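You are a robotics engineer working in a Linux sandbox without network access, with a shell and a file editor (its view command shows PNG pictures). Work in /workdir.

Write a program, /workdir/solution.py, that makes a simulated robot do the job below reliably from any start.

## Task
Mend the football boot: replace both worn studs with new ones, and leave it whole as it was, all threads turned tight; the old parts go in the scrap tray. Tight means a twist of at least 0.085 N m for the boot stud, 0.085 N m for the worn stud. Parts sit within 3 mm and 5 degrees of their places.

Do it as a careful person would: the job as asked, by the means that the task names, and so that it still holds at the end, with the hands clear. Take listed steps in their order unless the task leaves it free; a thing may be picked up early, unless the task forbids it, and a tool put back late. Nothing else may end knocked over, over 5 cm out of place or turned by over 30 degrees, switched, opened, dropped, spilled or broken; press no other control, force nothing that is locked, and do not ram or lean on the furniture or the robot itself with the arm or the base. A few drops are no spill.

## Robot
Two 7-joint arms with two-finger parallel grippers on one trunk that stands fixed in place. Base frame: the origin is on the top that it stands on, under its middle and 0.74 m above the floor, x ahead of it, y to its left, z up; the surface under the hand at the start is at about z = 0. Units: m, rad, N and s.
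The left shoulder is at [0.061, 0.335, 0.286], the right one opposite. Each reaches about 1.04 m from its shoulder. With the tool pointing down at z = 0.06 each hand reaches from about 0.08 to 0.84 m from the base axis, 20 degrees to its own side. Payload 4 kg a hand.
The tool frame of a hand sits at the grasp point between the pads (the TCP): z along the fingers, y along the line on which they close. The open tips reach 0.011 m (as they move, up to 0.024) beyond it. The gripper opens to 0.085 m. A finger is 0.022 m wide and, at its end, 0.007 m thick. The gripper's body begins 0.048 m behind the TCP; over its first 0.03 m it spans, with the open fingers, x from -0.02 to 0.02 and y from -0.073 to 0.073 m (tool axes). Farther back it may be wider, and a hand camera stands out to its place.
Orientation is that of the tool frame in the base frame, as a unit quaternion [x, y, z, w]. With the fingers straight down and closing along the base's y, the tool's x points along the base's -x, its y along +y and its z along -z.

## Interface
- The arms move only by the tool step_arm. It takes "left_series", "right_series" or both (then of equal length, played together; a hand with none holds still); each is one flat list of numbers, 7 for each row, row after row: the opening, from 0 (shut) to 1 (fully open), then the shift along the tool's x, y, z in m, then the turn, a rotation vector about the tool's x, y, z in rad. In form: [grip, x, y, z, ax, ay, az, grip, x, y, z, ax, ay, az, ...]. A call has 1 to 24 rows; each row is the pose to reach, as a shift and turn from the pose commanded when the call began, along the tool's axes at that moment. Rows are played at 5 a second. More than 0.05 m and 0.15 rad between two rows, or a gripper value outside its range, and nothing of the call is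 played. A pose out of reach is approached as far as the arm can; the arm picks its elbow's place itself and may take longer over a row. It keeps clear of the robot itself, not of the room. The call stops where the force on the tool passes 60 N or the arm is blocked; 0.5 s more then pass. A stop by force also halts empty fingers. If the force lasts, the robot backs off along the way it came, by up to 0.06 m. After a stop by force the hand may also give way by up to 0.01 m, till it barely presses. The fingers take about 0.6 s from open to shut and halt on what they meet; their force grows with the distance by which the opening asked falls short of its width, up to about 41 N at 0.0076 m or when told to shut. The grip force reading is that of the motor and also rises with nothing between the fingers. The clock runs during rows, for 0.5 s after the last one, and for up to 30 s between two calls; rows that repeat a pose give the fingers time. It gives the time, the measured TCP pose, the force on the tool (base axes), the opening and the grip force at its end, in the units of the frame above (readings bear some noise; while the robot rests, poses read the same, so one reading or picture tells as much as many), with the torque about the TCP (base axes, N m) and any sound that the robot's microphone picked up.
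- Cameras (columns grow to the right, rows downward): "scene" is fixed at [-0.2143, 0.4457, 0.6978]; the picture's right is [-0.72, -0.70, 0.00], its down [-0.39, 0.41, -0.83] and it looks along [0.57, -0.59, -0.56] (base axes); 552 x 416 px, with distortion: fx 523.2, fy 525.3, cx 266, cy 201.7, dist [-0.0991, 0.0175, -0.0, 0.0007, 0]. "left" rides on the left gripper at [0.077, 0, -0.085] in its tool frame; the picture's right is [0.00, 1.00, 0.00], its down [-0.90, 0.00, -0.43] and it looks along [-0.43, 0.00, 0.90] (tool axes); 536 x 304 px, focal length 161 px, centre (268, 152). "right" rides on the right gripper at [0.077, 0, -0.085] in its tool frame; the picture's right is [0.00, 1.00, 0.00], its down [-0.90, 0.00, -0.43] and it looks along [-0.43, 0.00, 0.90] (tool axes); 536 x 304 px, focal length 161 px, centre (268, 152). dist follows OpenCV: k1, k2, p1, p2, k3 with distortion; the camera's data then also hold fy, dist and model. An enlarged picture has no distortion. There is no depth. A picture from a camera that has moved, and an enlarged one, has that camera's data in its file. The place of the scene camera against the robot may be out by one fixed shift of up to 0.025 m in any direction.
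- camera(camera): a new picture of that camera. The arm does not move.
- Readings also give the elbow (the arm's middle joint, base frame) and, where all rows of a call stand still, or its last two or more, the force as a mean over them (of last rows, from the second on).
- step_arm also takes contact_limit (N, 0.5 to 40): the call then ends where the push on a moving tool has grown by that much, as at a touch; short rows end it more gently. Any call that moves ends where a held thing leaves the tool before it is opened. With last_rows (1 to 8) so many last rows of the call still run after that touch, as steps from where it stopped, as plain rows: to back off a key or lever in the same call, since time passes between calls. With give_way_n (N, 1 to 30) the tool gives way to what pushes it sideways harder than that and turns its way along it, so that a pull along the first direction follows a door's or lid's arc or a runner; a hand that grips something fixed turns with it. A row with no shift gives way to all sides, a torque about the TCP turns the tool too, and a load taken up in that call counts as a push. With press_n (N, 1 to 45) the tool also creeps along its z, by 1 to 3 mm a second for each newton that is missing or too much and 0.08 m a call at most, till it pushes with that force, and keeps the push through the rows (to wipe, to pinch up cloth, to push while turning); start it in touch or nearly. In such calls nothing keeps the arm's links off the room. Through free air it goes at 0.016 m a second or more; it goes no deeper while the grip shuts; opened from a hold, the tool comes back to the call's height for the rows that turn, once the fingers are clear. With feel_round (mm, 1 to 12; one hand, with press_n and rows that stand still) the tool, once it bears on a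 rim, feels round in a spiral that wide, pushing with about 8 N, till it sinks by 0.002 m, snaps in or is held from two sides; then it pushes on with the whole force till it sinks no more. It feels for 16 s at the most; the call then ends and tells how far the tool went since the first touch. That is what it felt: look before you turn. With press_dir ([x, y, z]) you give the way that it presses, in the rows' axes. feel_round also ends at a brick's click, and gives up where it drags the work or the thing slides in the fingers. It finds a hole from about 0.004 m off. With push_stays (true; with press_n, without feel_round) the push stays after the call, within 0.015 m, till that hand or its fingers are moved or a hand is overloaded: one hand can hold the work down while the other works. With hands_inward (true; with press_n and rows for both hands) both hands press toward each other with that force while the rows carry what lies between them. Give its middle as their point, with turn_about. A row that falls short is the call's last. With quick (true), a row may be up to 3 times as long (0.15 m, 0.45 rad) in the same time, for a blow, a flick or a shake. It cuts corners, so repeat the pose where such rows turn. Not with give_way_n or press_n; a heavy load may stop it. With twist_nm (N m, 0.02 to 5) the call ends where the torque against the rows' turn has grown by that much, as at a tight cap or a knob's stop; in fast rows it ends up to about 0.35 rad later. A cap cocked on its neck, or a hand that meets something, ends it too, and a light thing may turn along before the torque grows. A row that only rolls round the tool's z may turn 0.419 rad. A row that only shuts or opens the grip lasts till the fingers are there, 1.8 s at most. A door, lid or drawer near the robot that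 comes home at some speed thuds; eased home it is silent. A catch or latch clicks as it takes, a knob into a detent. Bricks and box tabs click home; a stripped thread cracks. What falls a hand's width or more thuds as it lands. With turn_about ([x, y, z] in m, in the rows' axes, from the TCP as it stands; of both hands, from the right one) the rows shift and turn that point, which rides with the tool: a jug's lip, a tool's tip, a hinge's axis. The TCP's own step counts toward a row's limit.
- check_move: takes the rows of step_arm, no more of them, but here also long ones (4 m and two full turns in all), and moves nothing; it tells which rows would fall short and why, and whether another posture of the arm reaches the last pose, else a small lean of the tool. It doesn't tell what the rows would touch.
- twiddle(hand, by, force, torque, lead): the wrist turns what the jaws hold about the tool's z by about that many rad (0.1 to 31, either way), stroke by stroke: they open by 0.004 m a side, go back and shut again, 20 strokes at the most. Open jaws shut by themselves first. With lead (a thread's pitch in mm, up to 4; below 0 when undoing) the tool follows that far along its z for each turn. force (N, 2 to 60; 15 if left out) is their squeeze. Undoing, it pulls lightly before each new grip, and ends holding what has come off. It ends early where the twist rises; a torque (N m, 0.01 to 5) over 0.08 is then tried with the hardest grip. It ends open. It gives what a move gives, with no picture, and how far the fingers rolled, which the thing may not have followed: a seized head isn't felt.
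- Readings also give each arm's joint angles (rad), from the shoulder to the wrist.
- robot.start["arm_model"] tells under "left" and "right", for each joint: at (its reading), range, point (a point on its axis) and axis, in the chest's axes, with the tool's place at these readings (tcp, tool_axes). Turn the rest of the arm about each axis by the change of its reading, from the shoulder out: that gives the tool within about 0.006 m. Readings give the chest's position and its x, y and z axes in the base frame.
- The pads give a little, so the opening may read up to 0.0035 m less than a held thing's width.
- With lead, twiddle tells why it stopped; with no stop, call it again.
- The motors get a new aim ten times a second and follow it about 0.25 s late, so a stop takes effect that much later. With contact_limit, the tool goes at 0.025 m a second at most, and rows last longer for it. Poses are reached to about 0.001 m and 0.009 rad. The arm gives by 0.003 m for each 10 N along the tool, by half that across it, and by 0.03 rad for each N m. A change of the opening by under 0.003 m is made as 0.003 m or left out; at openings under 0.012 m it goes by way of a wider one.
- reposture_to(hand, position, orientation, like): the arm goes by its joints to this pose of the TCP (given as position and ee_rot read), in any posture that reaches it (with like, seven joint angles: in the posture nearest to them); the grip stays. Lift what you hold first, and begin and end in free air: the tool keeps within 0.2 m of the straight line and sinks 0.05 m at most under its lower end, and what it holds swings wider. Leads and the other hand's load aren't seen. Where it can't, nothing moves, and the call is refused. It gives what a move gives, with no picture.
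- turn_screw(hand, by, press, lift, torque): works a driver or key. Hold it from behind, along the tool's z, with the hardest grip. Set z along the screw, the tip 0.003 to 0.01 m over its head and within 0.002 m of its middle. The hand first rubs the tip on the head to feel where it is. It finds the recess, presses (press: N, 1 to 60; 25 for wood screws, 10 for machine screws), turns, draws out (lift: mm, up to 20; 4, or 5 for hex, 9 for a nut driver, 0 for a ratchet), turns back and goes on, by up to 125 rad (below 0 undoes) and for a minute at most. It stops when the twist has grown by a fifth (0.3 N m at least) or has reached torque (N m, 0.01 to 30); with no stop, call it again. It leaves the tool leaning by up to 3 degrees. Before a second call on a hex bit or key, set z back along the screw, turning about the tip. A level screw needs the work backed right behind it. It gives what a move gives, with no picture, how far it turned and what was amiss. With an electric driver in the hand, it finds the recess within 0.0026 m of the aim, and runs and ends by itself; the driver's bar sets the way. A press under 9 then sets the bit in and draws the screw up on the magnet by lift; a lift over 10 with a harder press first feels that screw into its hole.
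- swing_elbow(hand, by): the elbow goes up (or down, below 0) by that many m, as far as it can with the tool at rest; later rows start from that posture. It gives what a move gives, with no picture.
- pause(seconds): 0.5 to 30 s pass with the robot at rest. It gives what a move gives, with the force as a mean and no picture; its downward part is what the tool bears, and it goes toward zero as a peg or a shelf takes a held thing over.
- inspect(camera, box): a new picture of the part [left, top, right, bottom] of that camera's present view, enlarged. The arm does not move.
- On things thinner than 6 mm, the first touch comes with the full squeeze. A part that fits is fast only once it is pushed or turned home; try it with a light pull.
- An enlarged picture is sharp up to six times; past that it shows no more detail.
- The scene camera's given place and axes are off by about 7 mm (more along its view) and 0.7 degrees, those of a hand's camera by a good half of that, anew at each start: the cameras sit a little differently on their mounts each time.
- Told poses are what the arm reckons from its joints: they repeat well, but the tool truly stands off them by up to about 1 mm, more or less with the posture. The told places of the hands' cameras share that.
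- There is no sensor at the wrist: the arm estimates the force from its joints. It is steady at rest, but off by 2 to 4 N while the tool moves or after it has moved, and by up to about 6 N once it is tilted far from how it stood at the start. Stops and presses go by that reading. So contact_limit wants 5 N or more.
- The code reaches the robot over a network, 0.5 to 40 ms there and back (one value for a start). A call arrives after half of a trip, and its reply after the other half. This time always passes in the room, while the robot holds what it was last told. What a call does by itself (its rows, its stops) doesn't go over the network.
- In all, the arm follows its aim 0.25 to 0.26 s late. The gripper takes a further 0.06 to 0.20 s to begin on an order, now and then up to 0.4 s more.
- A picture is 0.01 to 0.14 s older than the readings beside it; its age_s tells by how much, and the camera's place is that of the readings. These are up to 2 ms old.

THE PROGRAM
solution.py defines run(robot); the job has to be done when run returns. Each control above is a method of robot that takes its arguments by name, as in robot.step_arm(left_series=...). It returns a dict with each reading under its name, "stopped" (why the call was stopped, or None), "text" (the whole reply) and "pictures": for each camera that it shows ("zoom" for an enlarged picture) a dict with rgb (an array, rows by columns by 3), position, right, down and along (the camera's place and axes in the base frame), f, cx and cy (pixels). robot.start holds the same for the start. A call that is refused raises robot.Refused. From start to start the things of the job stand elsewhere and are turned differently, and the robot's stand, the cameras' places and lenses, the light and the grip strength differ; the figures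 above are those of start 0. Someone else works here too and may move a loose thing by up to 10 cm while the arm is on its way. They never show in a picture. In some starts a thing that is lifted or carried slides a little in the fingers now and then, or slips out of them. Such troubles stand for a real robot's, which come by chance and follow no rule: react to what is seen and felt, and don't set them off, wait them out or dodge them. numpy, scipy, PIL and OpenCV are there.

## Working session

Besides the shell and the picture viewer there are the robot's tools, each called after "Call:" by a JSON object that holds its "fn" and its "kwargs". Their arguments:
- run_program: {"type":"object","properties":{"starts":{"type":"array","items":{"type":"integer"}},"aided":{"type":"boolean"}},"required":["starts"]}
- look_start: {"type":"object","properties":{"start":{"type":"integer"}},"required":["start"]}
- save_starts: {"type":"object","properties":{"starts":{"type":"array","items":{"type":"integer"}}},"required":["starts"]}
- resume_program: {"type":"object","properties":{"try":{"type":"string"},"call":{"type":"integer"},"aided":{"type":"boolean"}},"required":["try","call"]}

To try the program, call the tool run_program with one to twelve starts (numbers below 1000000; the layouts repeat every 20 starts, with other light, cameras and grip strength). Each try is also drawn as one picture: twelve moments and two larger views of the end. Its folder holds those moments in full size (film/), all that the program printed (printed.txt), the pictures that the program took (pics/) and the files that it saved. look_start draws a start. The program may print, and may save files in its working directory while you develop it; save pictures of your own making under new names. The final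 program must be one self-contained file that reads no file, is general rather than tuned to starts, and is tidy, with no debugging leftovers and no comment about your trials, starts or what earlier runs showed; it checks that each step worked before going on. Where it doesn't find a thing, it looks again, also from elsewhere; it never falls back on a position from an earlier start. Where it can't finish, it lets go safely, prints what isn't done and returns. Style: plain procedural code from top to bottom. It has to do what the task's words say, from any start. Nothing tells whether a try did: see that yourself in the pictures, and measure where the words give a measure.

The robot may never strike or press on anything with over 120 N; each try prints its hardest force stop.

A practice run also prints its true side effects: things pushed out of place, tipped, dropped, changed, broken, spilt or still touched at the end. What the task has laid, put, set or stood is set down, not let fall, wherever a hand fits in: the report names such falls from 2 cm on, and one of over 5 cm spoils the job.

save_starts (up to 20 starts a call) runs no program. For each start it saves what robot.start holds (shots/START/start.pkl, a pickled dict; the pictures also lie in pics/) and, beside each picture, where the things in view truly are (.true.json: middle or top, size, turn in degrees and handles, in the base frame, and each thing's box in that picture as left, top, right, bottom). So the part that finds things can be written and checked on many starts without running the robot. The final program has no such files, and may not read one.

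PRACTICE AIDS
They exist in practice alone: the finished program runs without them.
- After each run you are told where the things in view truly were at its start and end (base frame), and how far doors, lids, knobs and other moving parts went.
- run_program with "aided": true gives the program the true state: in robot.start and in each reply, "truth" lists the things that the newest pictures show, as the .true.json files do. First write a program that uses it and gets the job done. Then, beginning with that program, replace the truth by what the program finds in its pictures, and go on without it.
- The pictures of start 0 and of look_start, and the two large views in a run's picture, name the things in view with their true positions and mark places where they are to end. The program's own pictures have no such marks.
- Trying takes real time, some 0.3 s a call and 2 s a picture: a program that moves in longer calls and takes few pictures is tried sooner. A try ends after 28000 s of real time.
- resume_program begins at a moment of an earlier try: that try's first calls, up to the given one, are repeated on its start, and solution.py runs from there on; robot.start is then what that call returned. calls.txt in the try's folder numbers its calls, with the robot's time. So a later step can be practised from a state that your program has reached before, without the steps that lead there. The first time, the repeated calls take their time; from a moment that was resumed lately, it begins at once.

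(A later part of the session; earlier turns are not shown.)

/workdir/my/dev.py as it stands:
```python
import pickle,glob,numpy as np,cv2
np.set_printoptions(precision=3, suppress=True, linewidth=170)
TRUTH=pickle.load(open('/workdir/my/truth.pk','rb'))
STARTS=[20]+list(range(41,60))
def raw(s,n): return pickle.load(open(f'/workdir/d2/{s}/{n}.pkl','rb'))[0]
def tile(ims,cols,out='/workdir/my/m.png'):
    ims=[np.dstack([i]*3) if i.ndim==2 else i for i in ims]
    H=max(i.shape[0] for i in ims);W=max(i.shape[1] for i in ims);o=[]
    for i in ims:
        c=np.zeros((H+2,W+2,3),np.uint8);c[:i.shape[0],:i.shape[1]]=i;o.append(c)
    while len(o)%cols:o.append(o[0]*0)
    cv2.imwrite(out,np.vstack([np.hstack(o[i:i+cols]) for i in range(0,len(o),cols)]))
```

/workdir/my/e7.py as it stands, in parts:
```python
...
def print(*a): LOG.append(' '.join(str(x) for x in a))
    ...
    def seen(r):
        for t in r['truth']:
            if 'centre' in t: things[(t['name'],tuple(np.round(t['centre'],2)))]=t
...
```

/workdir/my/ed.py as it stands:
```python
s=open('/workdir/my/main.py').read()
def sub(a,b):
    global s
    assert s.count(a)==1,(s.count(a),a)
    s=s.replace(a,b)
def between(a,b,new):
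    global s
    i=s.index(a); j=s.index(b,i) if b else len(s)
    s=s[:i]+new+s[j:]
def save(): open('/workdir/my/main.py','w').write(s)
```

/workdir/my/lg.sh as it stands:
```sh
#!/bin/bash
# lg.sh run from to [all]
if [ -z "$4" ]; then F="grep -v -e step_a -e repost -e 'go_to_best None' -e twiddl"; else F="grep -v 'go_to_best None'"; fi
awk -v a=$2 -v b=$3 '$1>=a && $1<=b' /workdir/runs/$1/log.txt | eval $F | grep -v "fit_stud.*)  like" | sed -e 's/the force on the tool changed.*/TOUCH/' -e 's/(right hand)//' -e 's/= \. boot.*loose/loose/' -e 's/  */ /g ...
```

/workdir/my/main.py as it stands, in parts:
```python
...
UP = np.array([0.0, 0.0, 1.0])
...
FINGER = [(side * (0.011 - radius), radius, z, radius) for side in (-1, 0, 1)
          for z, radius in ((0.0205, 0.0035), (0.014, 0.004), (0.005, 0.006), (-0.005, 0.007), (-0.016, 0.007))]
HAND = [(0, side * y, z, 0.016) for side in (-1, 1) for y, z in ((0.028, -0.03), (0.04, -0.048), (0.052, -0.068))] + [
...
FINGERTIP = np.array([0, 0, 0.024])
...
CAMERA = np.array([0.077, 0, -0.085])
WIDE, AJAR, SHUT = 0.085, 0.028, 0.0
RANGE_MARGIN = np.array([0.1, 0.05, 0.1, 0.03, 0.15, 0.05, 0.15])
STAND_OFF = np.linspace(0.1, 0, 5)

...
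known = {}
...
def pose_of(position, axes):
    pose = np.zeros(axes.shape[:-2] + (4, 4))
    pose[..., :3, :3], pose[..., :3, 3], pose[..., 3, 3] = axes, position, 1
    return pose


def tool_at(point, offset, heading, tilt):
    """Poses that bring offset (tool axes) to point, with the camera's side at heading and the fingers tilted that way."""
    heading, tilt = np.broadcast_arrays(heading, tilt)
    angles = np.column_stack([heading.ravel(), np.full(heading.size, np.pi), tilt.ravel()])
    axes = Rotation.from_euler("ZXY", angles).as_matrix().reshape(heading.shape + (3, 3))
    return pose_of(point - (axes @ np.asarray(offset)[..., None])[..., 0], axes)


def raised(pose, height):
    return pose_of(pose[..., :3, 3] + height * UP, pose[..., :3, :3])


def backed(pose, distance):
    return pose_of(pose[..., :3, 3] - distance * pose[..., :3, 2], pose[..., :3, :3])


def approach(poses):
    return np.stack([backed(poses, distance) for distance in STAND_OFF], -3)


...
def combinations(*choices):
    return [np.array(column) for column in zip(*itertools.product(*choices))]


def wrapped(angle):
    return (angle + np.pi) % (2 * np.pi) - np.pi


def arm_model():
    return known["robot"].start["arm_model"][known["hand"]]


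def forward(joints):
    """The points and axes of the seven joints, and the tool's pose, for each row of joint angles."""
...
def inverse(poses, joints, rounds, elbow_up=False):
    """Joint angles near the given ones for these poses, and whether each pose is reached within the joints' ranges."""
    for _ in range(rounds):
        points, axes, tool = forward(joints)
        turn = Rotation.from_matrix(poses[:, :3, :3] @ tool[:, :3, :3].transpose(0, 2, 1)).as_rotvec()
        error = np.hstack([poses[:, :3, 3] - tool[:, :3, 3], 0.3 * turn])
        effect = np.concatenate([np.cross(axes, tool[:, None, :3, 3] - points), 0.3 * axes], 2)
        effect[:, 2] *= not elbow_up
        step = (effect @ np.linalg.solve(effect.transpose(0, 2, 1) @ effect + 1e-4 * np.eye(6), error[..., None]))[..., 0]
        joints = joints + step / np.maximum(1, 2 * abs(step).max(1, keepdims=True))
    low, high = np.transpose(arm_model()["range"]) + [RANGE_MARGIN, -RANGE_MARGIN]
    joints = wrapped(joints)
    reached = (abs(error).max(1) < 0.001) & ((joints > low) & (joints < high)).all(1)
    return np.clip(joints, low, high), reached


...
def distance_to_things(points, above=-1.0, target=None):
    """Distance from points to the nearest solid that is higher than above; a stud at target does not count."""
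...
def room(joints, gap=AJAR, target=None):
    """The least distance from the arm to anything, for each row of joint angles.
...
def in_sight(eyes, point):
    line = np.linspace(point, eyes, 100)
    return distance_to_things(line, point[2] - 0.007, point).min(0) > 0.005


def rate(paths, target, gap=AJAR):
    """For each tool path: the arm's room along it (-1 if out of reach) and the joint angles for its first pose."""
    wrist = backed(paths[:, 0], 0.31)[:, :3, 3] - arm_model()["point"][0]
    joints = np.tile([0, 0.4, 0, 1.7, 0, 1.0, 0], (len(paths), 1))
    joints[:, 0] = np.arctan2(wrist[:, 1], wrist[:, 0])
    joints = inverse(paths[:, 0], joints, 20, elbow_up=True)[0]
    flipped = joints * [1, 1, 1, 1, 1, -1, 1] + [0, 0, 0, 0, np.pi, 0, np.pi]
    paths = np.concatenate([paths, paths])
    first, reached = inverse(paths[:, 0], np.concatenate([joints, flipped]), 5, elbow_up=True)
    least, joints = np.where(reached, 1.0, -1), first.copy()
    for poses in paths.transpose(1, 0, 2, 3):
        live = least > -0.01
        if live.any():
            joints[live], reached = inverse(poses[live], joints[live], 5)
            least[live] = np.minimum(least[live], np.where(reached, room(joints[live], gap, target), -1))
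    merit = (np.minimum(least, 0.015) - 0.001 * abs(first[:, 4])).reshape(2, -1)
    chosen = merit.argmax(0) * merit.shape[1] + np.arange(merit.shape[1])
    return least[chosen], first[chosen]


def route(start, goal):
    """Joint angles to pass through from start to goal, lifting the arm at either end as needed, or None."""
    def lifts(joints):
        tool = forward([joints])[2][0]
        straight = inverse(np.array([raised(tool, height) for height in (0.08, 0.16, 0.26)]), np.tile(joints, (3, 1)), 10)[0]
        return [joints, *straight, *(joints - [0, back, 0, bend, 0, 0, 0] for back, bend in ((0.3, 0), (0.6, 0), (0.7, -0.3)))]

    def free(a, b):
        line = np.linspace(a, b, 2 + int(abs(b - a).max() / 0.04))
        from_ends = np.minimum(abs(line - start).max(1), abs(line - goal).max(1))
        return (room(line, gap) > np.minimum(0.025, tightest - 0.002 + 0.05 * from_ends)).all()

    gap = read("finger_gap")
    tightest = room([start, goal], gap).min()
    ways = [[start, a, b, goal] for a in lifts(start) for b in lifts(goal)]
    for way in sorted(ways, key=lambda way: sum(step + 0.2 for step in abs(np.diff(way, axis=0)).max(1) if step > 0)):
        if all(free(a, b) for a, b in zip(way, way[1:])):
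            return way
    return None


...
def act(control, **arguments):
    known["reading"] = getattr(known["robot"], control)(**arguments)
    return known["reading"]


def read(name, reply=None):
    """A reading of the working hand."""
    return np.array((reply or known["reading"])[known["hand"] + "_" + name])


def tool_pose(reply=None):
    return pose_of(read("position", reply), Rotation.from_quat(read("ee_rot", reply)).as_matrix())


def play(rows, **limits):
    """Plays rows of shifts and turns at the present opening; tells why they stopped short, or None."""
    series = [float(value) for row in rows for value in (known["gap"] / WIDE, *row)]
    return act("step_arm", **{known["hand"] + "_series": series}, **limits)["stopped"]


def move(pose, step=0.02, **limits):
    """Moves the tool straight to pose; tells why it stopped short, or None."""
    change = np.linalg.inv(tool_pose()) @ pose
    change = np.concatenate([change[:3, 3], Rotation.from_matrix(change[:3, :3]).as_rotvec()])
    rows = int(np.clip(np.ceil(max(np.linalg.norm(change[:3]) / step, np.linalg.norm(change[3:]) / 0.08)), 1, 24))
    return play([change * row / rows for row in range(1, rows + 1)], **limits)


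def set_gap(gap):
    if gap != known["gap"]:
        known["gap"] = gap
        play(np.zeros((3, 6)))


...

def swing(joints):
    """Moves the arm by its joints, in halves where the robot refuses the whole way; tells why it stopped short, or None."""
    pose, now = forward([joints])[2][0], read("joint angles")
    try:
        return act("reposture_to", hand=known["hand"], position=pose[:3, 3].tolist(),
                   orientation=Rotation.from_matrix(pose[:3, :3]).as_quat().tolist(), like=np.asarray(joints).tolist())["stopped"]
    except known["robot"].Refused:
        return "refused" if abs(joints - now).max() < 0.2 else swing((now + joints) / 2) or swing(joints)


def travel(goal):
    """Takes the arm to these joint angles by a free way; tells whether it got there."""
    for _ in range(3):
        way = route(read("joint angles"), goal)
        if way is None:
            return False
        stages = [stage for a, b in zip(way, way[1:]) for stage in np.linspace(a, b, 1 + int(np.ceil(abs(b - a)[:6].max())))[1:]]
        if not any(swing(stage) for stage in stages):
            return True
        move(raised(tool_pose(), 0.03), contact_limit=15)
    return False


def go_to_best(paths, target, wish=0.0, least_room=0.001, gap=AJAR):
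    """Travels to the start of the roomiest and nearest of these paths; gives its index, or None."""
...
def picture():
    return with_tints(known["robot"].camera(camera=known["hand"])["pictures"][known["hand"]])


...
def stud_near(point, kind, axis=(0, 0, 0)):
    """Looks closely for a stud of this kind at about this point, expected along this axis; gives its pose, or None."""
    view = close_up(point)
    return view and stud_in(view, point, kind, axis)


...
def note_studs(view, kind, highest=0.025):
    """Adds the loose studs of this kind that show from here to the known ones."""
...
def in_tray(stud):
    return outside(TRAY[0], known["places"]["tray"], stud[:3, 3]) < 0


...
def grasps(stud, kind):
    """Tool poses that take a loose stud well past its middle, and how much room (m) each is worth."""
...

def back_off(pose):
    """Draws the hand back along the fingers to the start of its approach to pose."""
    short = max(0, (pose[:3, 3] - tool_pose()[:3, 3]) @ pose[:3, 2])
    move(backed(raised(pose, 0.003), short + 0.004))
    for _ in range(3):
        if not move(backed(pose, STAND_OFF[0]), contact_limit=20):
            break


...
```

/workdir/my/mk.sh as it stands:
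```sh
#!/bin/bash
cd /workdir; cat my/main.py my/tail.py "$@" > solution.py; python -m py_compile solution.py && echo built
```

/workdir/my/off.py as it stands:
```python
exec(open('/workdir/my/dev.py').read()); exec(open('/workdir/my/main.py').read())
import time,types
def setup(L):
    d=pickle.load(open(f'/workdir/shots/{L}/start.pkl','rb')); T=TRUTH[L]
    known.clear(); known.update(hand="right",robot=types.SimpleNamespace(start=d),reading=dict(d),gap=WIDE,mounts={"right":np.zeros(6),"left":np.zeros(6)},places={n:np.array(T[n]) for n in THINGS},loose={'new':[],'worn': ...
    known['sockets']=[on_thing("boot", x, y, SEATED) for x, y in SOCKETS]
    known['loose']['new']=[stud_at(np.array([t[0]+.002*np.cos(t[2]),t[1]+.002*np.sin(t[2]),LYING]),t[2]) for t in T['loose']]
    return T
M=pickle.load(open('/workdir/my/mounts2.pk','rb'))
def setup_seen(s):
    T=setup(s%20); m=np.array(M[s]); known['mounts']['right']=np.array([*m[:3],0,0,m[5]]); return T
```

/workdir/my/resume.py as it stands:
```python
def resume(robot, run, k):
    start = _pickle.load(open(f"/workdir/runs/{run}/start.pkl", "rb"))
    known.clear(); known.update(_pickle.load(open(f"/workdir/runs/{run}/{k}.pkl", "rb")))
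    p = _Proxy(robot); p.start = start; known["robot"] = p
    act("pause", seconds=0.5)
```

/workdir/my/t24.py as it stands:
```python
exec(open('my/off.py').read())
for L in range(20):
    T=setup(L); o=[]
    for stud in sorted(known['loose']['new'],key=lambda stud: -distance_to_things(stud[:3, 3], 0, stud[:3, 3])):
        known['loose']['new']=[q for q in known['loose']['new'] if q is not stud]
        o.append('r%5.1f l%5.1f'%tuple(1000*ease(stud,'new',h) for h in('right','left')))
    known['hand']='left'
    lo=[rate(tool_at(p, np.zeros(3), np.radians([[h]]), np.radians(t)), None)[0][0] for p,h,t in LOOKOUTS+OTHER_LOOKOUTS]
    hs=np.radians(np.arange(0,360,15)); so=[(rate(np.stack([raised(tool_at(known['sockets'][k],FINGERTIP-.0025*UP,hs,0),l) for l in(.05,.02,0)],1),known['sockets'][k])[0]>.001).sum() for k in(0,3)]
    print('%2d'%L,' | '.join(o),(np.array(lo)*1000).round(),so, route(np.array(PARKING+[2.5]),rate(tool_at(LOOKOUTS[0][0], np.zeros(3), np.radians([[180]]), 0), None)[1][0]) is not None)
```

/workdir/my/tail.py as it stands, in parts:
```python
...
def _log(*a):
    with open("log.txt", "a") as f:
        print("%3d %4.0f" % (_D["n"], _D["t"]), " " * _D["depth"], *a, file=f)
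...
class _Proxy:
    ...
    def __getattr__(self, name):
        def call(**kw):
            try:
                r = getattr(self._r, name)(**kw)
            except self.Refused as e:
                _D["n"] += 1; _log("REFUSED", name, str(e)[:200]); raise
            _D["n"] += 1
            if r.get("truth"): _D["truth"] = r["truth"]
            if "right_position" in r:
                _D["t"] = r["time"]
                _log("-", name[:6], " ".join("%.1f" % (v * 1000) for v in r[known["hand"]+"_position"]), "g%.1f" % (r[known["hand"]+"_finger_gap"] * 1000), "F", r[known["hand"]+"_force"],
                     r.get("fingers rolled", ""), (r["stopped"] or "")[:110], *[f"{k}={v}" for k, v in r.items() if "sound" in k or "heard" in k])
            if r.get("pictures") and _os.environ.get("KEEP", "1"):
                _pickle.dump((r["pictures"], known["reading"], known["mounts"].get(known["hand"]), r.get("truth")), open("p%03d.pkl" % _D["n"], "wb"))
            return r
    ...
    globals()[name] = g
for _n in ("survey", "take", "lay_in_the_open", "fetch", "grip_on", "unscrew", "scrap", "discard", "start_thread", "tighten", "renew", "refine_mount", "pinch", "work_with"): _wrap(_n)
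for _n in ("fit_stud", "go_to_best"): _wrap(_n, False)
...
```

View /workdir/m.png

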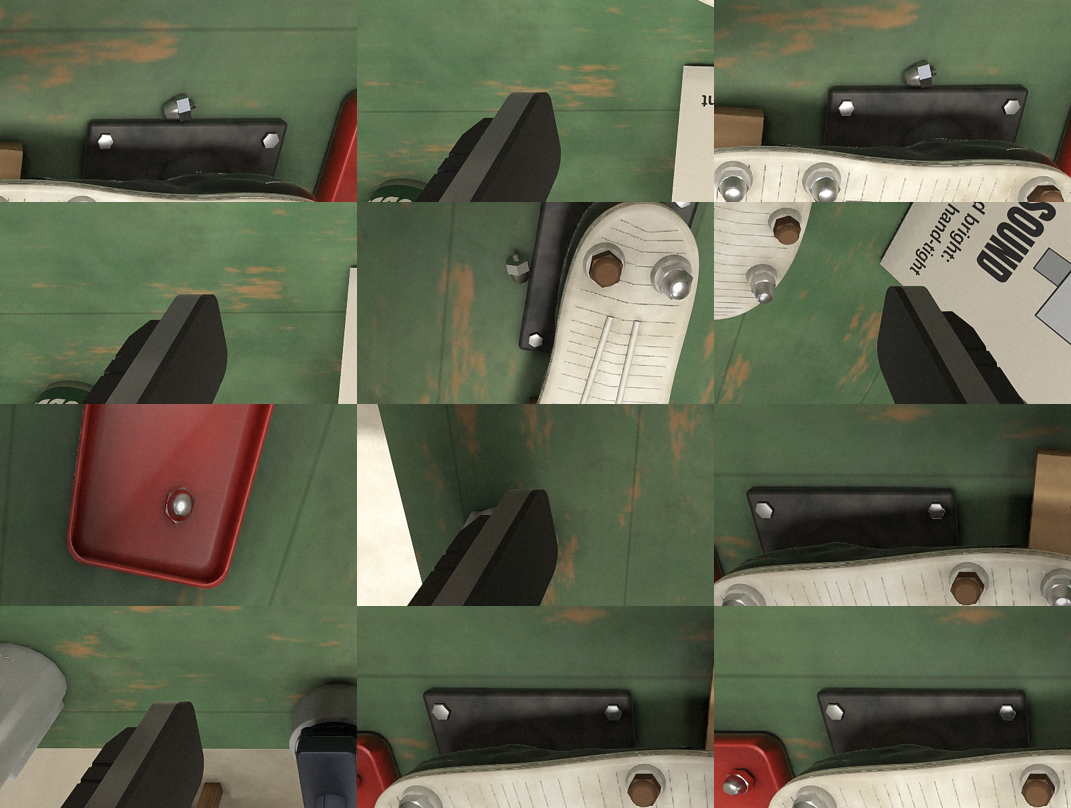

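```bash
cd /workdir/my && cat resume.py; grep -n "" ../runs/022_start31/calls.txt | sed -n 145,160p | cut -c1-150; grep -c REFUSED ../runs/022_start31/log.txt; grep -n REFUSED ../runs/022_start31/log.txt | head -8 | cut -c1-250; ls ../runs/022_start31/k15*
```

```text
def resume(robot, run, k):
    start = _pickle.load(open(f"/workdir/runs/{run}/start.pkl", "rb"))
    known.clear(); known.update(_pickle.load(open(f"/workdir/runs/{run}/{k}.pkl", "rb")))
    p = _Proxy(robot); p.start = start; known["robot"] = p
    act("pause", seconds=0.5)
145:145 288.7 s inspect
146:146 289.4 s inspect
147:147 290.2 s inspect
148:148 298.6 s step_arm
149:149 305.4 s reposture_to
150:150 310.3 s reposture_to
151:151 312.0 s reposture_to
152:152 312.1 s inspect
153:153 313.6 s step_arm
154:154 316.9 s step_arm
155:155 317.0 s inspect
156:156 319.9 s step_arm
157:157 321.7 s step_arm
158:158 322.5 s step_arm
159:159 326.5 s step_arm
160:160 326.6 s inspect
981
81: 60  112     REFUSED reposture_to it found no way there; nothing moved
83: 62  118     REFUSED reposture_to it found no way there; nothing moved
84: 63  118     REFUSED reposture_to it found no way there; nothing moved
117: 88  179     REFUSED reposture_to it found no way there; nothing moved
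120: 91  183     REFUSED reposture_to it found no way there; nothing moved
845:591 1203     REFUSED reposture_to it found no way there; nothing moved
847:593 1205     REFUSED reposture_to it found no way there; nothing moved
849:595 1212     REFUSED reposture_to it found no way there; nothing moved
../runs/022_start31/k152_take.pkl
../runs/022_start31/k152_work_with.pkl
```

```bash
cd /workdir && for r in runs/02[0-2]_*; do echo $r $(grep -c REFUSED $r/log.txt) $(grep -c "repost" $r/log.txt); done; grep -h -B2 -A6 REFUSED runs/022_start31/log.txt | sed -n 1,60p | cut -c1-170
```

```text
runs/020_start32 1 5
runs/021_start20 0 111
runs/021_start28 1 90
runs/021_start31 10 147
runs/021_start32 2 51
runs/022_start23 0 41
runs/022_start26 3 49
runs/022_start31 981 3072
runs/022_start32 2 69
 59  112   < take = None 
 59  112   > lay_in_the_open
 60  112     REFUSED reposture_to it found no way there; nothing moved
 61  118     - repost 204.4 -136.1 178.4 g22.8 F [-1.4, -1.0, -1.0]  
 62  118     REFUSED reposture_to it found no way there; nothing moved
 63  118     REFUSED reposture_to it found no way there; nothing moved
 64  120     - step_a 203.9 -135.6 208.3 g22.8 F [-2.4, -1.8, -1.9]  
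 65  123     - repost 260.0 -209.6 123.1 g22.8 F [-2.3, 0.1, 0.4]  
 65  123    < go_to_best [0.1400 -0.4200 0.0080] . = 1725 of 5892 room 20 tool P(260.0 -236.0 26.6 h90 l75) q [ 0.8  0.3  0.   2.3  0.3  0.8 -2.6]
 66  128    - step_a 260.0 -236.4 34.5 g22.8 F [-2.9, -0.6, 0.6]  
 67  130    - step_a 260.1 -235.3 26.4 g22.8 F [-1.4, -2.2, 1.0]  stopped in row 12 (right hand): the force on the tool changed by as much as was asked; the commanded pos
 68  132    - step_a 260.1 -235.3 26.3 g28.1 F [-1.2, -2.5, 0.8]  
--
 86  176     - repost 396.4 -292.3 273.2 g18.2 F [-1.8, -1.0, -1.4]  
 87  179     - repost 571.5 -145.9 377.1 g18.2 F [-2.8, 0.2, -2.5]  
 88  179     REFUSED reposture_to it found no way there; nothing moved
 89  181     - repost 612.8 -184.3 405.0 g18.2 F [-1.1, 0.3, -1.6]  
 90  183     - repost 592.4 -249.7 366.2 g18.2 F [-0.6, -0.4, -3.1]  
 91  183     REFUSED reposture_to it found no way there; nothing moved
 92  185     - repost 500.7 -284.6 284.7 g18.2 F [-1.5, -0.4, -0.7]  
 93  187     - repost 352.7 -253.3 213.1 g18.2 F [-0.1, -2.2, -1.2]  
 94  189     - repost 318.9 -262.5 126.2 g18.2 F [-1.8, -1.4, 1.8]  
 94  189    < go_to_best [0.1400 -0.4200 0.0080] . = 2400 of 5892 room 17 tool P(318.8 -263.1 26.7 h-80 l90) q [ 0.2  0.2 -0.   2.3  0.   0.6  1.5]
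 95  193    - step_a 318.9 -263.7 35.0 g18.2 F [-2.4, -1.4, 2.5]  
 96  196    - step_a 318.7 -263.2 27.3 g18.2 F [-0.7, -0.7, 1.8]  stopped in row 12 (right hand): the force on the tool changed by as much as was asked; the commanded pos
--
589 1201     - repost 131.3 152.0 160.5 g28.5 F [-1.3, -1.9, -2.5]  
590 1203     - repost 240.8 125.8 282.3 g28.5 F [-1.6, -0.7, -1.5]  
591 1203     REFUSED reposture_to it found no way there; nothing moved
592 1205     - repost 327.0 14.4 324.0 g28.5 F [-2.9, -0.7, -0.7]  
593 1205     REFUSED reposture_to it found no way there; nothing moved
594 1212     - repost 359.7 -67.9 332.3 g28.5 F [-2.2, -1.3, -0.3]  
595 1212     REFUSED reposture_to it found no way there; nothing moved
596 1212     REFUSED reposture_to it found no way there; nothing moved
597 1212     REFUSED reposture_to it found no way there; nothing moved
598 1213     - repost 347.8 -42.9 378.7 g28.5 F [-1.4, -1.8, -3.2]  
599 1213     REFUSED reposture_to it found no way there; nothing moved
600 1214     - repost 342.6 -34.0 409.2 g28.5 F [-0.8, -1.7, -2.0]  
601 1214     REFUSED reposture_to it found no way there; nothing moved
602 1215     - repost 341.7 -31.5 426.8 g28.5 F [-1.3, -2.5, -1.9]  
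603 1215     REFUSED reposture_to it found no way there; nothing moved
604 1216     - repost 341.6 -31.8 436.4 g28.5 F [-1.5, -2.2, -2.8]  
605 1216     REFUSED reposture_to it found no way there; nothing moved
606 1217     - repost 342.2 -32.6 441.8 g28.5 F [-1.0, -2.5, -2.9]  
607 1217     REFUSED reposture_to it found no way there; nothing moved
608 1218     - repost 344.0 -33.6 444.9 g28.5 F [-1.6, -2.2, -2.2]  
609 1218     REFUSED reposture_to it found no way there; nothing moved
610 1218     - repost 344.1 -33.6 445.8 g28.5 F [-1.5, -1.9, -2.3]  
611 1218     REFUSED reposture_to it found no way there; nothing moved
612 1219     - repost 344.2 -34.1 448.2 g28.5 F [-1.6, -1.9, -2.4]  
613 1219     REFUSED reposture_to it found no way there; nothing moved
614 1220     - repost 345.1 -35.0 448.1 g28.5 F [-2.2, -1.2, -2.2]  
615 1220     REFUSED reposture_to it found no way there; nothing moved
616 1227     - repost 345.5 -34.5 448.0 g28.5 F [-1.7, -1.7, -2.8]  
617 1227     REFUSED reposture_to it found no way there; nothing moved
618 1231     - repost 266.4 -111.3 184.0 g28.5 F [-1.7, -0.9, 0.8]  
619 1231     REFUSED reposture_to it found no way there; nothing moved
620 1233     - repost 278.8 -66.0 219.8 g28.5 F [-2.3, -0.8, -2.6]  
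621 1233     REFUSED reposture_to it found no way there; nothing moved
622 1236     - repost 314.6 -36.7 300.0 g28.5 F [-1.4, -2.6, -2.3]  
```

```bash
cd /workdir && cp my/main.py my/main_v3.py && cat > my/t23.py <<'E'
exec(open('my/off.py').read())
import sys
if len(sys.argv)>1: RANGE_MARGIN[4]=float(sys.argv[1])
for L in range(20):
    T=setup(L); o=[]
    for stud in sorted(known['loose']['new'],key=lambda stud: -distance_to_things(stud[:3, 3], 0, stud[:3, 3])):
        known['loose']['new']=[q for q in known['loose']['new'] if q is not stud]
        poses,wish=grasps(stud,'new'); seen = in_sight((backed(poses, STAND_OFF[0]) @ [*CAMERA, 1])[:, :3], stud[:3, 3])
        sp,J=rate(approach(poses),stud[:3,3]); m=np.where(sp>-.004,np.minimum(sp,.015)+3*np.minimum(sp-.004,0)+wish+.006*seen,-9); b=m.argmax(); h=np.linalg.inv(poses[b])@stud
        o.append('best%3.0f r%3.0f s%d tilt%3.0f acr%3.0f d%.1f q5 %4.1f q6 %4.1f'%(sp.max()*1e3,sp[b]*1e3,seen[b],np.degrees(np.arcsin(poses[b,2,0])),np.degrees(np.arcsin(min(1,abs(h[1,2])))),24-h[2,3]*1e3,J[b,4],J[b,5]))
    print('%2d'%L,' | '.join(o))
E
(python my/t23.py > /tmp/a.txt & python my/t23.py 1.1 > /tmp/b.txt; wait); cat /tmp/a.txt; echo; diff /tmp/a.txt /tmp/b.txt | grep '^>'; nproc
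```

```text
 0 best 21 r 14 s1 tilt  0 acr 10 d5.3 q5  0.0 q6  0.7 | best 18 r 15 s1 tilt 40 acr 90 d5.8 q5  2.0 q6 -0.8
 1 best 18 r 18 s1 tilt-25 acr 10 d4.9 q5  1.1 q6  0.4 | best  8 r  8 s1 tilt-20 acr 10 d5.3 q5 -0.7 q6  0.5
 2 best 33 r 25 s1 tilt 25 acr  0 d3.1 q5 -0.3 q6  1.0 | best 19 r  6 s1 tilt 45 acr 70 d5.9 q5  2.9 q6 -1.0
 3 best 24 r 16 s1 tilt 25 acr  0 d3.1 q5  0.4 q6  1.0 | best  6 r  6 s1 tilt 35 acr 40 d5.7 q5  2.6 q6 -0.9
 4 best 40 r 15 s1 tilt 10 acr  0 d5.0 q5 -0.2 q6  0.7 | best  5 r  5 s1 tilt-35 acr 90 d2.9 q5  0.5 q6  0.9
 5 best 41 r 26 s1 tilt -5 acr  0 d5.0 q5  0.0 q6  0.8 | best 16 r 16 s1 tilt  5 acr 10 d5.3 q5 -0.1 q6  0.7
 6 best 36 r 16 s1 tilt -5 acr  0 d5.0 q5  0.1 q6  0.8 | best  7 r  5 s1 tilt-15 acr 80 d3.5 q5 -0.4 q6  0.7
 7 best 40 r 19 s1 tilt-10 acr  0 d5.0 q5  0.0 q6  0.8 | best  3 r  3 s1 tilt  0 acr 80 d7.0 q5  0.0 q6  0.6
 8 best 15 r  8 s1 tilt 10 acr  0 d5.0 q5 -0.2 q6  0.8 | best 15 r 13 s1 tilt 15 acr 90 d6.2 q5  0.2 q6  0.8
 9 best 35 r 15 s1 tilt 25 acr  0 d3.1 q5 -0.5 q6  0.9 | best 11 r  9 s1 tilt-15 acr  0 d3.0 q5  0.3 q6  0.9
10 best 40 r 22 s1 tilt -5 acr  0 d5.0 q5 -0.0 q6  1.0 | best 34 r 18 s1 tilt -5 acr  0 d5.0 q5 -0.1 q6  1.2
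11 best  1 r  0 s0 tilt 15 acr 50 d4.6 q5  0.5 q6  0.5 | best  4 r  4 s1 tilt-15 acr 90 d3.0 q5  0.4 q6  0.7
12 best  5 r  4 s1 tilt 25 acr 20 d5.7 q5 -0.5 q6  0.8 | best  6 r  5 s1 tilt 20 acr 40 d6.0 q5 -0.7 q6  0.6
13 best  8 r  6 s1 tilt 30 acr 10 d4.6 q5 -2.4 q6 -0.7 | best 26 r 12 s1 tilt-40 acr  0 d4.1 q5 -1.2 q6  0.8
14 best 40 r 21 s1 tilt -5 acr  0 d5.0 q5  0.1 q6  0.8 | best 38 r 18 s1 tilt 50 acr  0 d5.0 q5 -0.9 q6  1.2
15 best 13 r  9 s1 tilt-25 acr 90 d5.9 q5 -0.6 q6  0.8 | best 28 r  7 s1 tilt-35 acr  0 d2.9 q5  0.2 q6  1.4
16 best 19 r  7 s1 tilt-25 acr 40 d5.9 q5  0.5 q6  0.8 | best  8 r  7 s1 tilt-20 acr 80 d3.8 q5  0.2 q6  0.8
17 best 40 r 23 s1 tilt-35 acr  0 d2.9 q5  0.0 q6  1.4 | best 12 r  8 s1 tilt-35 acr 20 d5.7 q5 -0.1 q6  1.0
18 best 23 r 16 s1 tilt 35 acr 90 d5.7 q5 -0.5 q6  1.1 | best 22 r 16 s1 tilt -0 acr 80 d7.0 q5  0.0 q6  0.7
19 best 24 r 17 s1 tilt-35 acr 90 d5.7 q5  0.1 q6  1.0 | best  8 r  8 s1 tilt-15 acr  0 d3.0 q5  0.3 q6  0.8

>  0 best 21 r 14 s1 tilt  0 acr 10 d5.3 q5  0.0 q6  0.7 | best 18 r 16 s1 tilt-35 acr 90 d4.3 q5 -1.1 q6  0.7
>  1 best 10 r  8 s1 tilt-15 acr  0 d3.0 q5  0.5 q6  0.5 | best  8 r  8 s1 tilt-20 acr 10 d5.3 q5 -0.7 q6  0.5
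>  2 best 33 r 25 s1 tilt 25 acr  0 d3.1 q5 -0.3 q6  1.0 | best 19 r 15 s1 tilt-35 acr 60 d5.7 q5  0.2 q6  1.0
>  3 best 24 r 16 s1 tilt 25 acr  0 d3.1 q5  0.4 q6  1.0 | best  6 r  6 s1 tilt-35 acr 40 d5.7 q5 -0.6 q6  0.9
> 13 best  8 r  6 s1 tilt-30 acr 10 d4.6 q5  0.8 q6  0.7 | best 26 r 12 s1 tilt-40 acr  0 d4.1 q5 -1.2 q6  0.8
2
```

```bash
cd /workdir && python - <<'E'
exec(open('my/ed.py').read())
sub('''RANGE_MARGIN = np.array([0.1, 0.05, 0.1, 0.03, 0.15, 0.05, 0.15])
''','''# What is left unused at the low and the high end of each joint's range; the wrist bends one way only.
RANGE_MARGINS = np.array([(0.1, -0.1), (0.05, -0.05), (0.1, -0.1), (0.03, -0.03), (1, -1), (2.25, -0.05), (0.15, -0.15)])
''')
sub('''    low, high = np.transpose(arm_model()["range"]) + [RANGE_MARGIN, -RANGE_MARGIN]
    joints = wrapped(joints)
''','''    low, high = np.transpose(arm_model()["range"] + RANGE_MARGINS)
    joints = wrapped(np.where(joints[:, 5:6] < 0, joints * [1, 1, 1, 1, 1, -1, 1] + [0, 0, 0, 0, np.pi, 0, np.pi], joints))
''')
between('''    joints = inverse(paths[:, 0], joints, 20, elbow_up=True)[0]''','def route','''    first, reached = inverse(paths[:, 0], joints, 25, elbow_up=True)
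    least, joints = np.where(reached, 1.0, -1), first.copy()
    for poses in paths.transpose(1, 0, 2, 3):
        live = least > -0.01
        if live.any():
            joints[live], reached = inverse(poses[live], joints[live], 5)
            least[live] = np.minimum(least[live], np.where(reached, room(joints[live], gap, target), -1))
    return least, first


''')
between('def swing(joints):','def travel','''def swing(joints):
    """Moves the arm by its joints or, where the robot refuses that, the tool along the same way; tells why it stopped short, or None."""
    pose, now = forward([joints])[2][0], read("joint angles")
    try:
        return act("reposture_to", hand=known["hand"], position=pose[:3, 3].tolist(),
                   orientation=Rotation.from_matrix(pose[:3, :3]).as_quat().tolist(), like=np.asarray(joints).tolist())["stopped"]
    except known["robot"].Refused:
        stops = (move(pose, 0.03) for pose in forward(np.linspace(now, joints, 2 + int(abs(joints - now).max() / 0.25)))[2][1:])
        return next(filter(None, stops), None)


''')
sub('''for z, radius in ((0.0205, 0.0035), (0.014, 0.004),''','''for z, radius in ((0.022, 0.002), (0.019, 0.0035), (0.013, 0.004),''')
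save()
E
sed -i 's/^if len(sys.argv)>1.*//' my/t23.py; (python my/t23.py > /tmp/b.txt & python my/t24.py > /tmp/c.txt; wait); cat /tmp/b.txt /tmp/c.txt
```

```text
 0 best 16 r 14 s1 tilt  0 acr 10 d5.3 q5  0.0 q6  0.7 | best 18 r 16 s1 tilt-35 acr 90 d4.3 q5 -1.1 q6  0.7
 1 best 10 r  9 s1 tilt-20 acr 40 d5.3 q5  0.4 q6  0.8 | best  7 r  5 s1 tilt 25 acr 20 d5.7 q5 -0.8 q6  0.6
 2 best 33 r 25 s1 tilt 25 acr  0 d3.1 q5 -0.3 q6  1.0 | best 19 r 16 s1 tilt-35 acr 60 d5.7 q5  0.2 q6  1.0
 3 best 24 r 16 s1 tilt 25 acr  0 d3.1 q5  0.4 q6  1.0 | best  6 r  6 s1 tilt-35 acr 40 d5.7 q5 -0.6 q6  0.9
 4 best 40 r 15 s1 tilt 10 acr  0 d5.0 q5 -0.2 q6  0.7 | best  5 r  5 s1 tilt-35 acr 90 d2.9 q5  0.5 q6  0.9
 5 best 41 r 26 s1 tilt -5 acr  0 d5.0 q5  0.0 q6  0.8 | best 16 r 16 s1 tilt  5 acr 10 d5.3 q5 -0.1 q6  0.7
 6 best 36 r 16 s1 tilt -5 acr  0 d5.0 q5  0.1 q6  0.8 | best  7 r  5 s1 tilt-15 acr 90 d3.0 q5 -0.4 q6  0.7
 7 best 40 r 19 s1 tilt-10 acr  0 d5.0 q5  0.0 q6  0.8 | best  1 r  1 s1 tilt  5 acr 20 d5.7 q5 -0.1 q6  0.7
 8 best 15 r  8 s1 tilt 10 acr  0 d5.0 q5 -0.2 q6  0.8 | best 15 r 13 s1 tilt 15 acr 90 d6.2 q5  0.2 q6  0.8
 9 best 35 r 15 s1 tilt 25 acr  0 d3.1 q5 -0.5 q6  0.9 | best 11 r  9 s1 tilt-15 acr  0 d3.0 q5  0.3 q6  0.9
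10 best 40 r 22 s1 tilt -5 acr  0 d5.0 q5 -0.0 q6  1.0 | best 34 r 18 s1 tilt -5 acr  0 d5.0 q5 -0.1 q6  1.2
11 best -1 r -1 s1 tilt 25 acr 60 d3.1 q5  0.7 q6  0.7 | best  4 r  4 s1 tilt-15 acr 90 d3.0 q5  0.4 q6  0.7
12 best  5 r  4 s1 tilt 25 acr 20 d5.7 q5 -0.5 q6  0.8 | best  3 r  3 s1 tilt 20 acr 50 d6.0 q5 -0.6 q6  0.7
13 best  8 r  6 s1 tilt-30 acr 10 d4.6 q5  0.8 q6  0.7 | best 26 r 12 s1 tilt-40 acr  0 d4.1 q5 -1.2 q6  0.8
14 best 40 r 21 s1 tilt -5 acr  0 d5.0 q5  0.1 q6  0.8 | best 38 r 18 s1 tilt 50 acr  0 d5.0 q5 -0.9 q6  1.2
15 best 13 r  9 s1 tilt-25 acr 90 d5.9 q5 -0.6 q6  0.8 | best 28 r  8 s1 tilt-35 acr  0 d2.9 q5  0.2 q6  1.4
16 best 19 r  7 s1 tilt-25 acr 40 d5.9 q5  0.5 q6  0.8 | best  7 r  6 s1 tilt-20 acr 80 d3.8 q5  0.2 q6  0.8
17 best 40 r 23 s1 tilt-35 acr  0 d2.9 q5  0.0 q6  1.4 | best 12 r  8 s1 tilt-35 acr 20 d5.7 q5 -0.1 q6  1.0
18 best 23 r 16 s1 tilt 35 acr 90 d5.7 q5 -0.5 q6  1.1 | best 22 r 16 s1 tilt -0 acr 80 d7.0 q5  0.0 q6  0.7
19 best 24 r 18 s1 tilt-35 acr 90 d5.7 q5  0.1 q6  1.0 | best  8 r  8 s1 tilt-15 acr  0 d3.0 q5  0.3 q6  0.8
 0 r  8.0 l  8.0 | r  6.6 l  6.6 [  132.   101.   142. -1000.    47.   106.   120. -1000.] [np.int64(23), np.int64(22)] True
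 1 r  4.9 l  1.7 | r  7.1 l  8.0 [  132.   101.   168. -1000.    47.   106.   173. -1000.] [np.int64(22), np.int64(22)] True
 2 r  8.0 l  8.0 | r -1.9 l  2.5 [  132.   100.   144. -1000.    47.   106.   130. -1000.] [np.int64(22), np.int64(22)] True
 3 r  8.0 l  8.0 | r -3.3 l  8.0 [  132.   100.   156. -1000.    47.   106.   160. -1000.] [np.int64(22), np.int64(22)] True
 4 r  8.0 l  8.0 | r  3.2 l  4.5 [  132.   101.   176. -1000.    47.   106.   175. -1000.] [np.int64(22), np.int64(23)] True
 5 r  8.0 l  8.0 | r  8.0 l  8.0 [  132.   100.   166. -1000.    47.   106.   172. -1000.] [np.int64(22), np.int64(22)] True
 6 r  8.0 l  8.0 | r  2.7 l  2.7 [  132.   100.   174. -1000.    47.   106.   172. -1000.] [np.int64(23), np.int64(22)] True
 7 r  8.0 l  8.0 | r  0.4 l  1.5 [  132.   101.   140. -1000.    47.   106.   114. -1000.] [np.int64(22), np.int64(22)] True
 8 r  8.0 l  8.0 | r  7.5 l  8.0 [  132.   100.    72. -1000.    47.   106.    67. -1000.] [np.int64(22), np.int64(22)] True
 9 r  8.0 l  8.0 | r  8.0 l -4.7 [  132.   101.   153. -1000.    47.   106.   161. -1000.] [np.int64(22), np.int64(22)] True
10 r  8.0 l  8.0 | r  8.0 l  8.0 [  132.   101.   178. -1000.    47.   106.   173. -1000.] [np.int64(22), np.int64(22)] True
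11 r -7.1 l -3.8 | r  1.3 l -3.4 [  132.   100.   156. -1000.    47.   106.   156. -1000.] [np.int64(23), np.int64(22)] True
12 r  2.5 l  2.5 | r -0.1 l  3.2 [  132.   100.   178. -1000.    47.   106.   175. -1000.] [np.int64(23), np.int64(22)] True
13 r  6.2 l  6.1 | r  8.0 l  8.0 [  132.   101.   158. -1000.    47.   106.   170. -1000.] [np.int64(23), np.int64(22)] True
14 r  8.0 l  8.0 | r  8.0 l  8.0 [  132.   100.   178. -1000.    47.   106.   173. -1000.] [np.int64(22), np.int64(22)] True
15 r  6.4 l  6.4 | r  8.0 l  8.0 [  132.   100.   139. -1000.    47.   106.   109. -1000.] [np.int64(23), np.int64(22)] True
16 r  3.6 l  1.9 | r  4.7 l  7.6 [  132.   100.   153. -1000.    47.   106.   128. -1000.] [np.int64(22), np.int64(22)] True
17 r  8.0 l  8.0 | r  6.5 l  4.6 [  132.   101.    96. -1000.    47.   106.    61. -1000.] [np.int64(22), np.int64(23)] True
18 r  7.3 l  7.3 | r  8.0 l  8.0 [  132.   101.   158. -1000.    47.   106.   174. -1000.] [np.int64(23), np.int64(22)] True
19 r  6.2 l  8.0 | r  8.0 l -6.1 [  132.   101.   150. -1000.    47.   106.   127. -1000.] [np.int64(22), np.int64(23)] True
```

```bash
cd /workdir && python - <<'E'
exec(open('my/ed.py').read())
sub('''def raised(pose, height):
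    return pose_of(pose[..., :3, 3] + height * UP, pose[..., :3, :3])
''','''def shifted(pose, shift):
    return pose_of(pose[..., :3, 3] + shift, pose[..., :3, :3])


def raised(pose, height):
    return shifted(pose, height * UP)
''')
sub('''    return pose_of(pose[..., :3, 3] - distance * pose[..., :3, 2], pose[..., :3, :3])
''','''    return shifted(pose, -distance * pose[..., :3, 2])
''')
sub('''def back_off(pose):''','''def drag(stud):
    """Draws a stud that is hard to take towards the open, with the shut fingertips pressing on its top."""
    set_gap(SHUT)
    middle = stud[:3, 3]
    ways = Rotation.from_euler("z", np.arange(0, 360, 20)[:, None], degrees=True).apply([0.045, 0, 0])
    ways = ways[distance_to_things(middle + np.linspace(0.2 * ways, ways, 6), middle[2] - 0.007, middle).min(0) > 0.011]
    if not len(ways):
        return
    way, heading, tilt = combinations(ways, np.radians(np.arange(0, 360, 15)), np.radians([-40, -25, -10, 10, 25, 40]))
    starts = tool_at(middle + 0.008 * UP - 0.05 * way, FINGERTIP - np.outer(np.sign(tilt), [0.009, 0, 0]), heading, tilt)
    ends = shifted(starts, way)
    openness = np.clip(rate(ends[:, None], middle, SHUT)[0], 0, 0.02).reshape(len(ways), -1).mean(1)
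    wish = 3 * np.repeat(openness, len(way) // len(ways)) - 0.2 * (starts[:, :3, 2] * way).sum(1)
    best = go_to_best(np.concatenate([approach(raised(starts, 0.003)), ends[:, None]], 1), middle, wish, gap=SHUT)
    if best is not None:
        if not move(raised(starts[best], 0.008), 0.005, contact_limit=8):
            move(raised(starts[best], -0.004), 0.001, contact_limit=6)
            move(shifted(tool_pose(), way[best] - 0.002 * UP), 0.003, contact_limit=20)
        back_off(tool_pose())


def back_off(pose):''')
save()
t=open('my/tail.py').read()
t=t.replace('''_D["n"] += 1; _log("REFUSED", name, str(e)[:200]); raise''','''_log("REFUSED", name, str(e)[:60], np.round(read("joint angles"), 2), "->", np.round(kw.get("like", 0), 2)); raise''')
t=t.replace('''r.get("fingers rolled", ""),''','''r.get("fingers rolled", ""), "OFF %s %s" % (np.round(kw["like"], 2), np.round(read("joint angles", r), 2)) if "like" in kw and abs(read("joint angles", r) - kw["like"]).max() > 0.15 else "",''')
t=t.replace('"pinch", "work_with")','"pinch", "drag")')
open('my/tail.py','w').write(t)
E
cat > my/x5.py <<'E'
def run(robot):
    resume(robot, "022_start31", "k152_take")
    stud = known["loose"]["new"][0]
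    known["loose"]["new"] = []
    for i in range(3):
        drag(stud)
        picture()
        stud = stud_near(stud[:3, 3], "new")
        if stud is None:
            note_studs(picture(), "new")
            _log("loose", *map(_short, known["loose"]["new"]))
            stud = [s for s in known["loose"]["new"] if not in_tray(s)][0]
            known["loose"]["new"] = []
E
my/mk.sh my/resume.py my/x5.py
```

```text
built
```

Call:
{"fn": "resume_program", "kwargs": {"try": "022_start31", "call": 147, "aided": true}}

```text
start 31: the program ran to its end; ended at 349 s after 27 calls; force stops 0; side effects: none; picture: runs/023_start31/film.png
truly, at the start (base frame, m): boot stud middle [0.245, -0.109, 0.008], turned 132.0 degrees; boot stud middle [0.321, 0.104, 0.13], turned 180.0 degrees; boot stud middle [0.274, -0.028, 0.13], turned 180.0 degrees; boot stud middle [0.238, 0.058, 0.008], turned -1.0 degrees; boot stud middle [0.273, -0.081, 0.13], turned 180.0 degrees; boot stud middle [0.331, -0.081, 0.13], turned 180.0 degrees; worn stud middle [0.283, 0.104, 0.127], turned 180.0 degrees; worn stud middle [0.335, -0.028, 0.127], turned 180.0 degrees; scrap tin top [0.275, 0.245, 0.004], turned -90.0 degrees; stud holder middle [0.32, -0.093, 0.011], turned -95.0 degrees; scrap tray middle [0.275, 0.245, 0.014], turned -90.0 degrees; stud chart middle [0.588, 0.058, 0.133], turned -93.0 degrees
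truly, at the end (base frame, m): boot stud middle [0.287, 0.22, 0.015], turned -120.0 degrees; boot stud middle [0.321, 0.104, 0.13], turned 180.0 degrees; boot stud middle [0.274, -0.028, 0.13], turned 180.0 degrees; boot stud middle [0.228, 0.054, 0.008], turned -153.0 degrees; boot stud middle [0.273, -0.081, 0.13], turned 180.0 degrees; boot stud middle [0.331, -0.081, 0.13], turned 180.0 degrees; worn stud middle [0.283, 0.104, 0.127], turned 180.0 degrees; worn stud middle [0.335, -0.028, 0.127], turned 180.0 degrees; scrap tin top [0.275, 0.245, 0.004], turned -90.0 degrees; scrap tray middle [0.275, 0.245, 0.014], turned -90.0 degrees; stud holder middle [0.322, -0.093, 0.011], turned -95.0 degrees; stud chart middle [0.588, 0.058, 0.133], turned -93.0 degrees
```

```bash
cd /workdir/my && W=200 ./lg.sh 023_start31 0 100 all
```

```text
 1 287 - pause 280.2 -270.1 339.8 g85.1 F [0.3, 0.7, -0.5] 
 1 287 > drag P(237.9 59.9 8.0 h108 l12)
 2 289 - step_a 280.2 -270.1 339.7 g0.0 F [0.2, 0.7, -0.5] 
 3 292 - repost 324.4 -118.4 257.0 g0.0 F [-0.9, 0.3, -0.7] 
 4 294 - repost 201.9 81.5 135.0 g0.0 F [0.2, -1.6, -0.7] 
 4 294 < go_to_best [0.2379 0.0599 0.0080] . = 568 of 1296 room 4 tool P(196.0 75.5 41.6 h150 l65) q [ 1.5 0.6 0. 1.7 0.4 1.1 -2.3]
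 5 299 - step_a 238.6 59.4 49.7 g0.0 F [-0.5, -1.3, 1.2] 
 6 302 - step_a 237.8 61.2 43.0 g0.0 F [-1.2, -0.9, 1.0] stopped in row 13 : TOUCH
 7 306 - step_a 195.5 75.2 39.9 g0.0 F [-1.1, -1.3, -0.4] 
 8 307 - step_a 193.8 76.3 46.5 g0.0 F [-1.4, -1.4, -2.1] 
 9 311 - step_a 158.4 96.3 131.0 g0.0 F [-0.9, -0.2, -3.3] 
 9 311 < drag = None 
 11 311 < fit_stud new [0.2379 0.0599 0.0080] = (P(238.1 56.5 8.0 h102 l12),0.653) TRUE boot [0.238, 0.056, 0.008] y-7.0 t102 like 0.74 0.02
 11 311 > drag P(238.1 56.5 8.0 h102 l12)
 12 314 - repost 197.4 68.1 135.4 g0.0 F [-3.5, 0.4, -2.2] 
 12 314 < go_to_best [0.2381 0.0565 0.0080] . = 718 of 1296 room 6 tool P(193.4 57.0 41.6 h165 l65) q [ 1.5 0.5 0. 1.8 0.5 0.9 -2.2]
 13 319 - step_a 238.9 56.3 49.1 g0.0 F [-2.9, -1.0, -0.8] 
 14 322 - step_a 238.0 58.0 43.2 g0.0 F [-1.0, -1.0, 0.9] stopped in row 11 : TOUCH
 15 325 - step_a 192.8 57.2 39.9 g0.0 F [-0.3, -0.4, 0.1] 
 16 326 - step_a 191.7 57.5 46.8 g0.0 F [-1.0, -1.6, -2.5] 
 17 330 - step_a 151.7 68.1 131.5 g0.0 F [0.4, -1.6, -2.0] 
 17 330 < drag = None 
 19 330 < fit_stud new [0.2381 0.0565 0.0080] = (P(237.3 58.4 8.0 h102 l-0),0.657) TRUE boot [0.237, 0.057, 0.008] y13.0 t90 like 0.92 0.02
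 19 330 > drag P(237.3 58.4 8.0 h102 l-0)
 20 333 - repost 197.0 69.7 135.5 g0.0 F [-2.8, -0.7, -1.5] 
 20 333 < go_to_best [0.2373 0.0584 0.0080] . = 718 of 1296 room 7 tool P(192.6 58.9 41.6 h165 l65) q [ 1.6 0.5 0. 1.8 0.5 0.9 -2.1]
 21 338 - step_a 237.5 58.4 49.0 g0.0 F [-1.9, -0.3, -0.2] 
 22 340 - step_a 237.9 59.3 42.1 g0.0 F [-1.6, -1.6, 0.3] stopped in row 12 : TOUCH
 23 344 - step_a 192.6 59.9 39.8 g0.0 F [1.3, -1.0, -0.6] 
 24 345 - step_a 191.2 59.8 46.9 g0.0 F [-0.4, -0.7, -1.8] 
 25 349 - step_a 151.3 71.4 130.6 g0.0 F [-0.1, -1.1, -1.3] 
 25 349 < drag = None 
 27 349 < fit_stud new [0.2373 0.0584 0.0080] = (P(228.6 55.3 8.0 h96 l12),0.650) TRUE boot [0.228, 0.054, 0.008] y-153.0 t102 like 0.76 0.02
```

```bash
cd /workdir && python - <<'E'
exec(open('my/ed.py').read())
sub('''tool_at(middle + 0.008 * UP - 0.05 * way, FINGERTIP - np.outer(np.sign(tilt), [0.009, 0, 0]), heading, tilt)''',
'''tool_at(middle + 0.012 * UP - 0.16 * way, FINGERTIP - np.outer(np.sign(tilt), [0.011, 0, 0]), heading, tilt)''')
sub('''- 0.2 * (starts[:, :3, 2] * way).sum(1)''','''- 0.4 * (starts[:, :3, 2] * way).sum(1)''')
sub('''    best = go_to_best(np.concatenate([approach(raised(starts, 0.003)), ends[:, None]], 1), middle, wish, gap=SHUT)
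    if best is not None:
        if not move(raised(starts[best], 0.008), 0.005, contact_limit=8):
            move(raised(starts[best], -0.004), 0.001, contact_limit=6)
            move(shifted(tool_pose(), way[best] - 0.002 * UP), 0.003, contact_limit=20)
        back_off(tool_pose())
''','''    best = go_to_best(np.concatenate([approach(starts), raised(ends, -0.008)[:, None]], 1), middle, wish, gap=SHUT)
    if best is not None:
        if not move(raised(starts[best], 0.002), 0.005, contact_limit=8):
            move(raised(starts[best], -0.01), 0.001, contact_limit=6)
            down, along = np.array([-UP, way[best]]) @ tool_pose()[:3, :3]
            play([(*along * max(0, row - 3) / 20, 0, 0, 0) for row in range(24)], press_n=5, press_dir=down.tolist())
        back_off(raised(tool_pose(), 0.005))
''')
save()
E
cat > my/x5.py <<'E'
def run(robot):
    resume(robot, "022_start31", "k152_take")
    stud = known["loose"]["new"][0]
    known["loose"]["new"] = []
    for i in range(3):
        drag(stud)
        set_gap(WIDE)
        note_studs(picture(), "new")
        _log("loose", *map(_short, known["loose"]["new"]))
        stud = [s for s in known["loose"]["new"] if not in_tray(s)][0]
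        known["loose"]["new"] = []
E
my/mk.sh my/resume.py my/x5.py
```

```text
built
```

Call:
{"fn": "resume_program", "kwargs": {"try": "022_start31", "call": 147, "aided": true}}

```text
start 31: the program ran to its end; ended at 354 s after 35 calls; force stops 0; side effects: none; picture: runs/024_start31/film.png
truly, at the start (base frame, m): boot stud middle [0.245, -0.109, 0.008], turned 132.0 degrees; boot stud middle [0.321, 0.104, 0.13], turned 180.0 degrees; boot stud middle [0.274, -0.028, 0.13], turned 180.0 degrees; boot stud middle [0.238, 0.058, 0.008], turned -1.0 degrees; boot stud middle [0.273, -0.081, 0.13], turned 180.0 degrees; boot stud middle [0.331, -0.081, 0.13], turned 180.0 degrees; worn stud middle [0.283, 0.104, 0.127], turned 180.0 degrees; worn stud middle [0.335, -0.028, 0.127], turned 180.0 degrees; scrap tin top [0.275, 0.245, 0.004], turned -90.0 degrees; stud holder middle [0.32, -0.093, 0.011], turned -95.0 degrees; scrap tray middle [0.275, 0.245, 0.014], turned -90.0 degrees; stud chart middle [0.588, 0.058, 0.133], turned -93.0 degrees
truly, at the end (base frame, m): boot stud middle [0.287, 0.22, 0.015], turned -120.0 degrees; boot stud middle [0.321, 0.104, 0.13], turned 180.0 degrees; boot stud middle [0.19, 0.061, 0.008], turned 19.0 degrees; boot stud middle [0.331, -0.081, 0.13], turned 180.0 degrees; worn stud middle [0.283, 0.104, 0.127], turned 180.0 degrees; scrap tin top [0.275, 0.245, 0.004], turned -90.0 degrees; scrap tray middle [0.275, 0.245, 0.014], turned -90.0 degrees; stud holder middle [0.322, -0.093, 0.011], turned -95.0 degrees
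```

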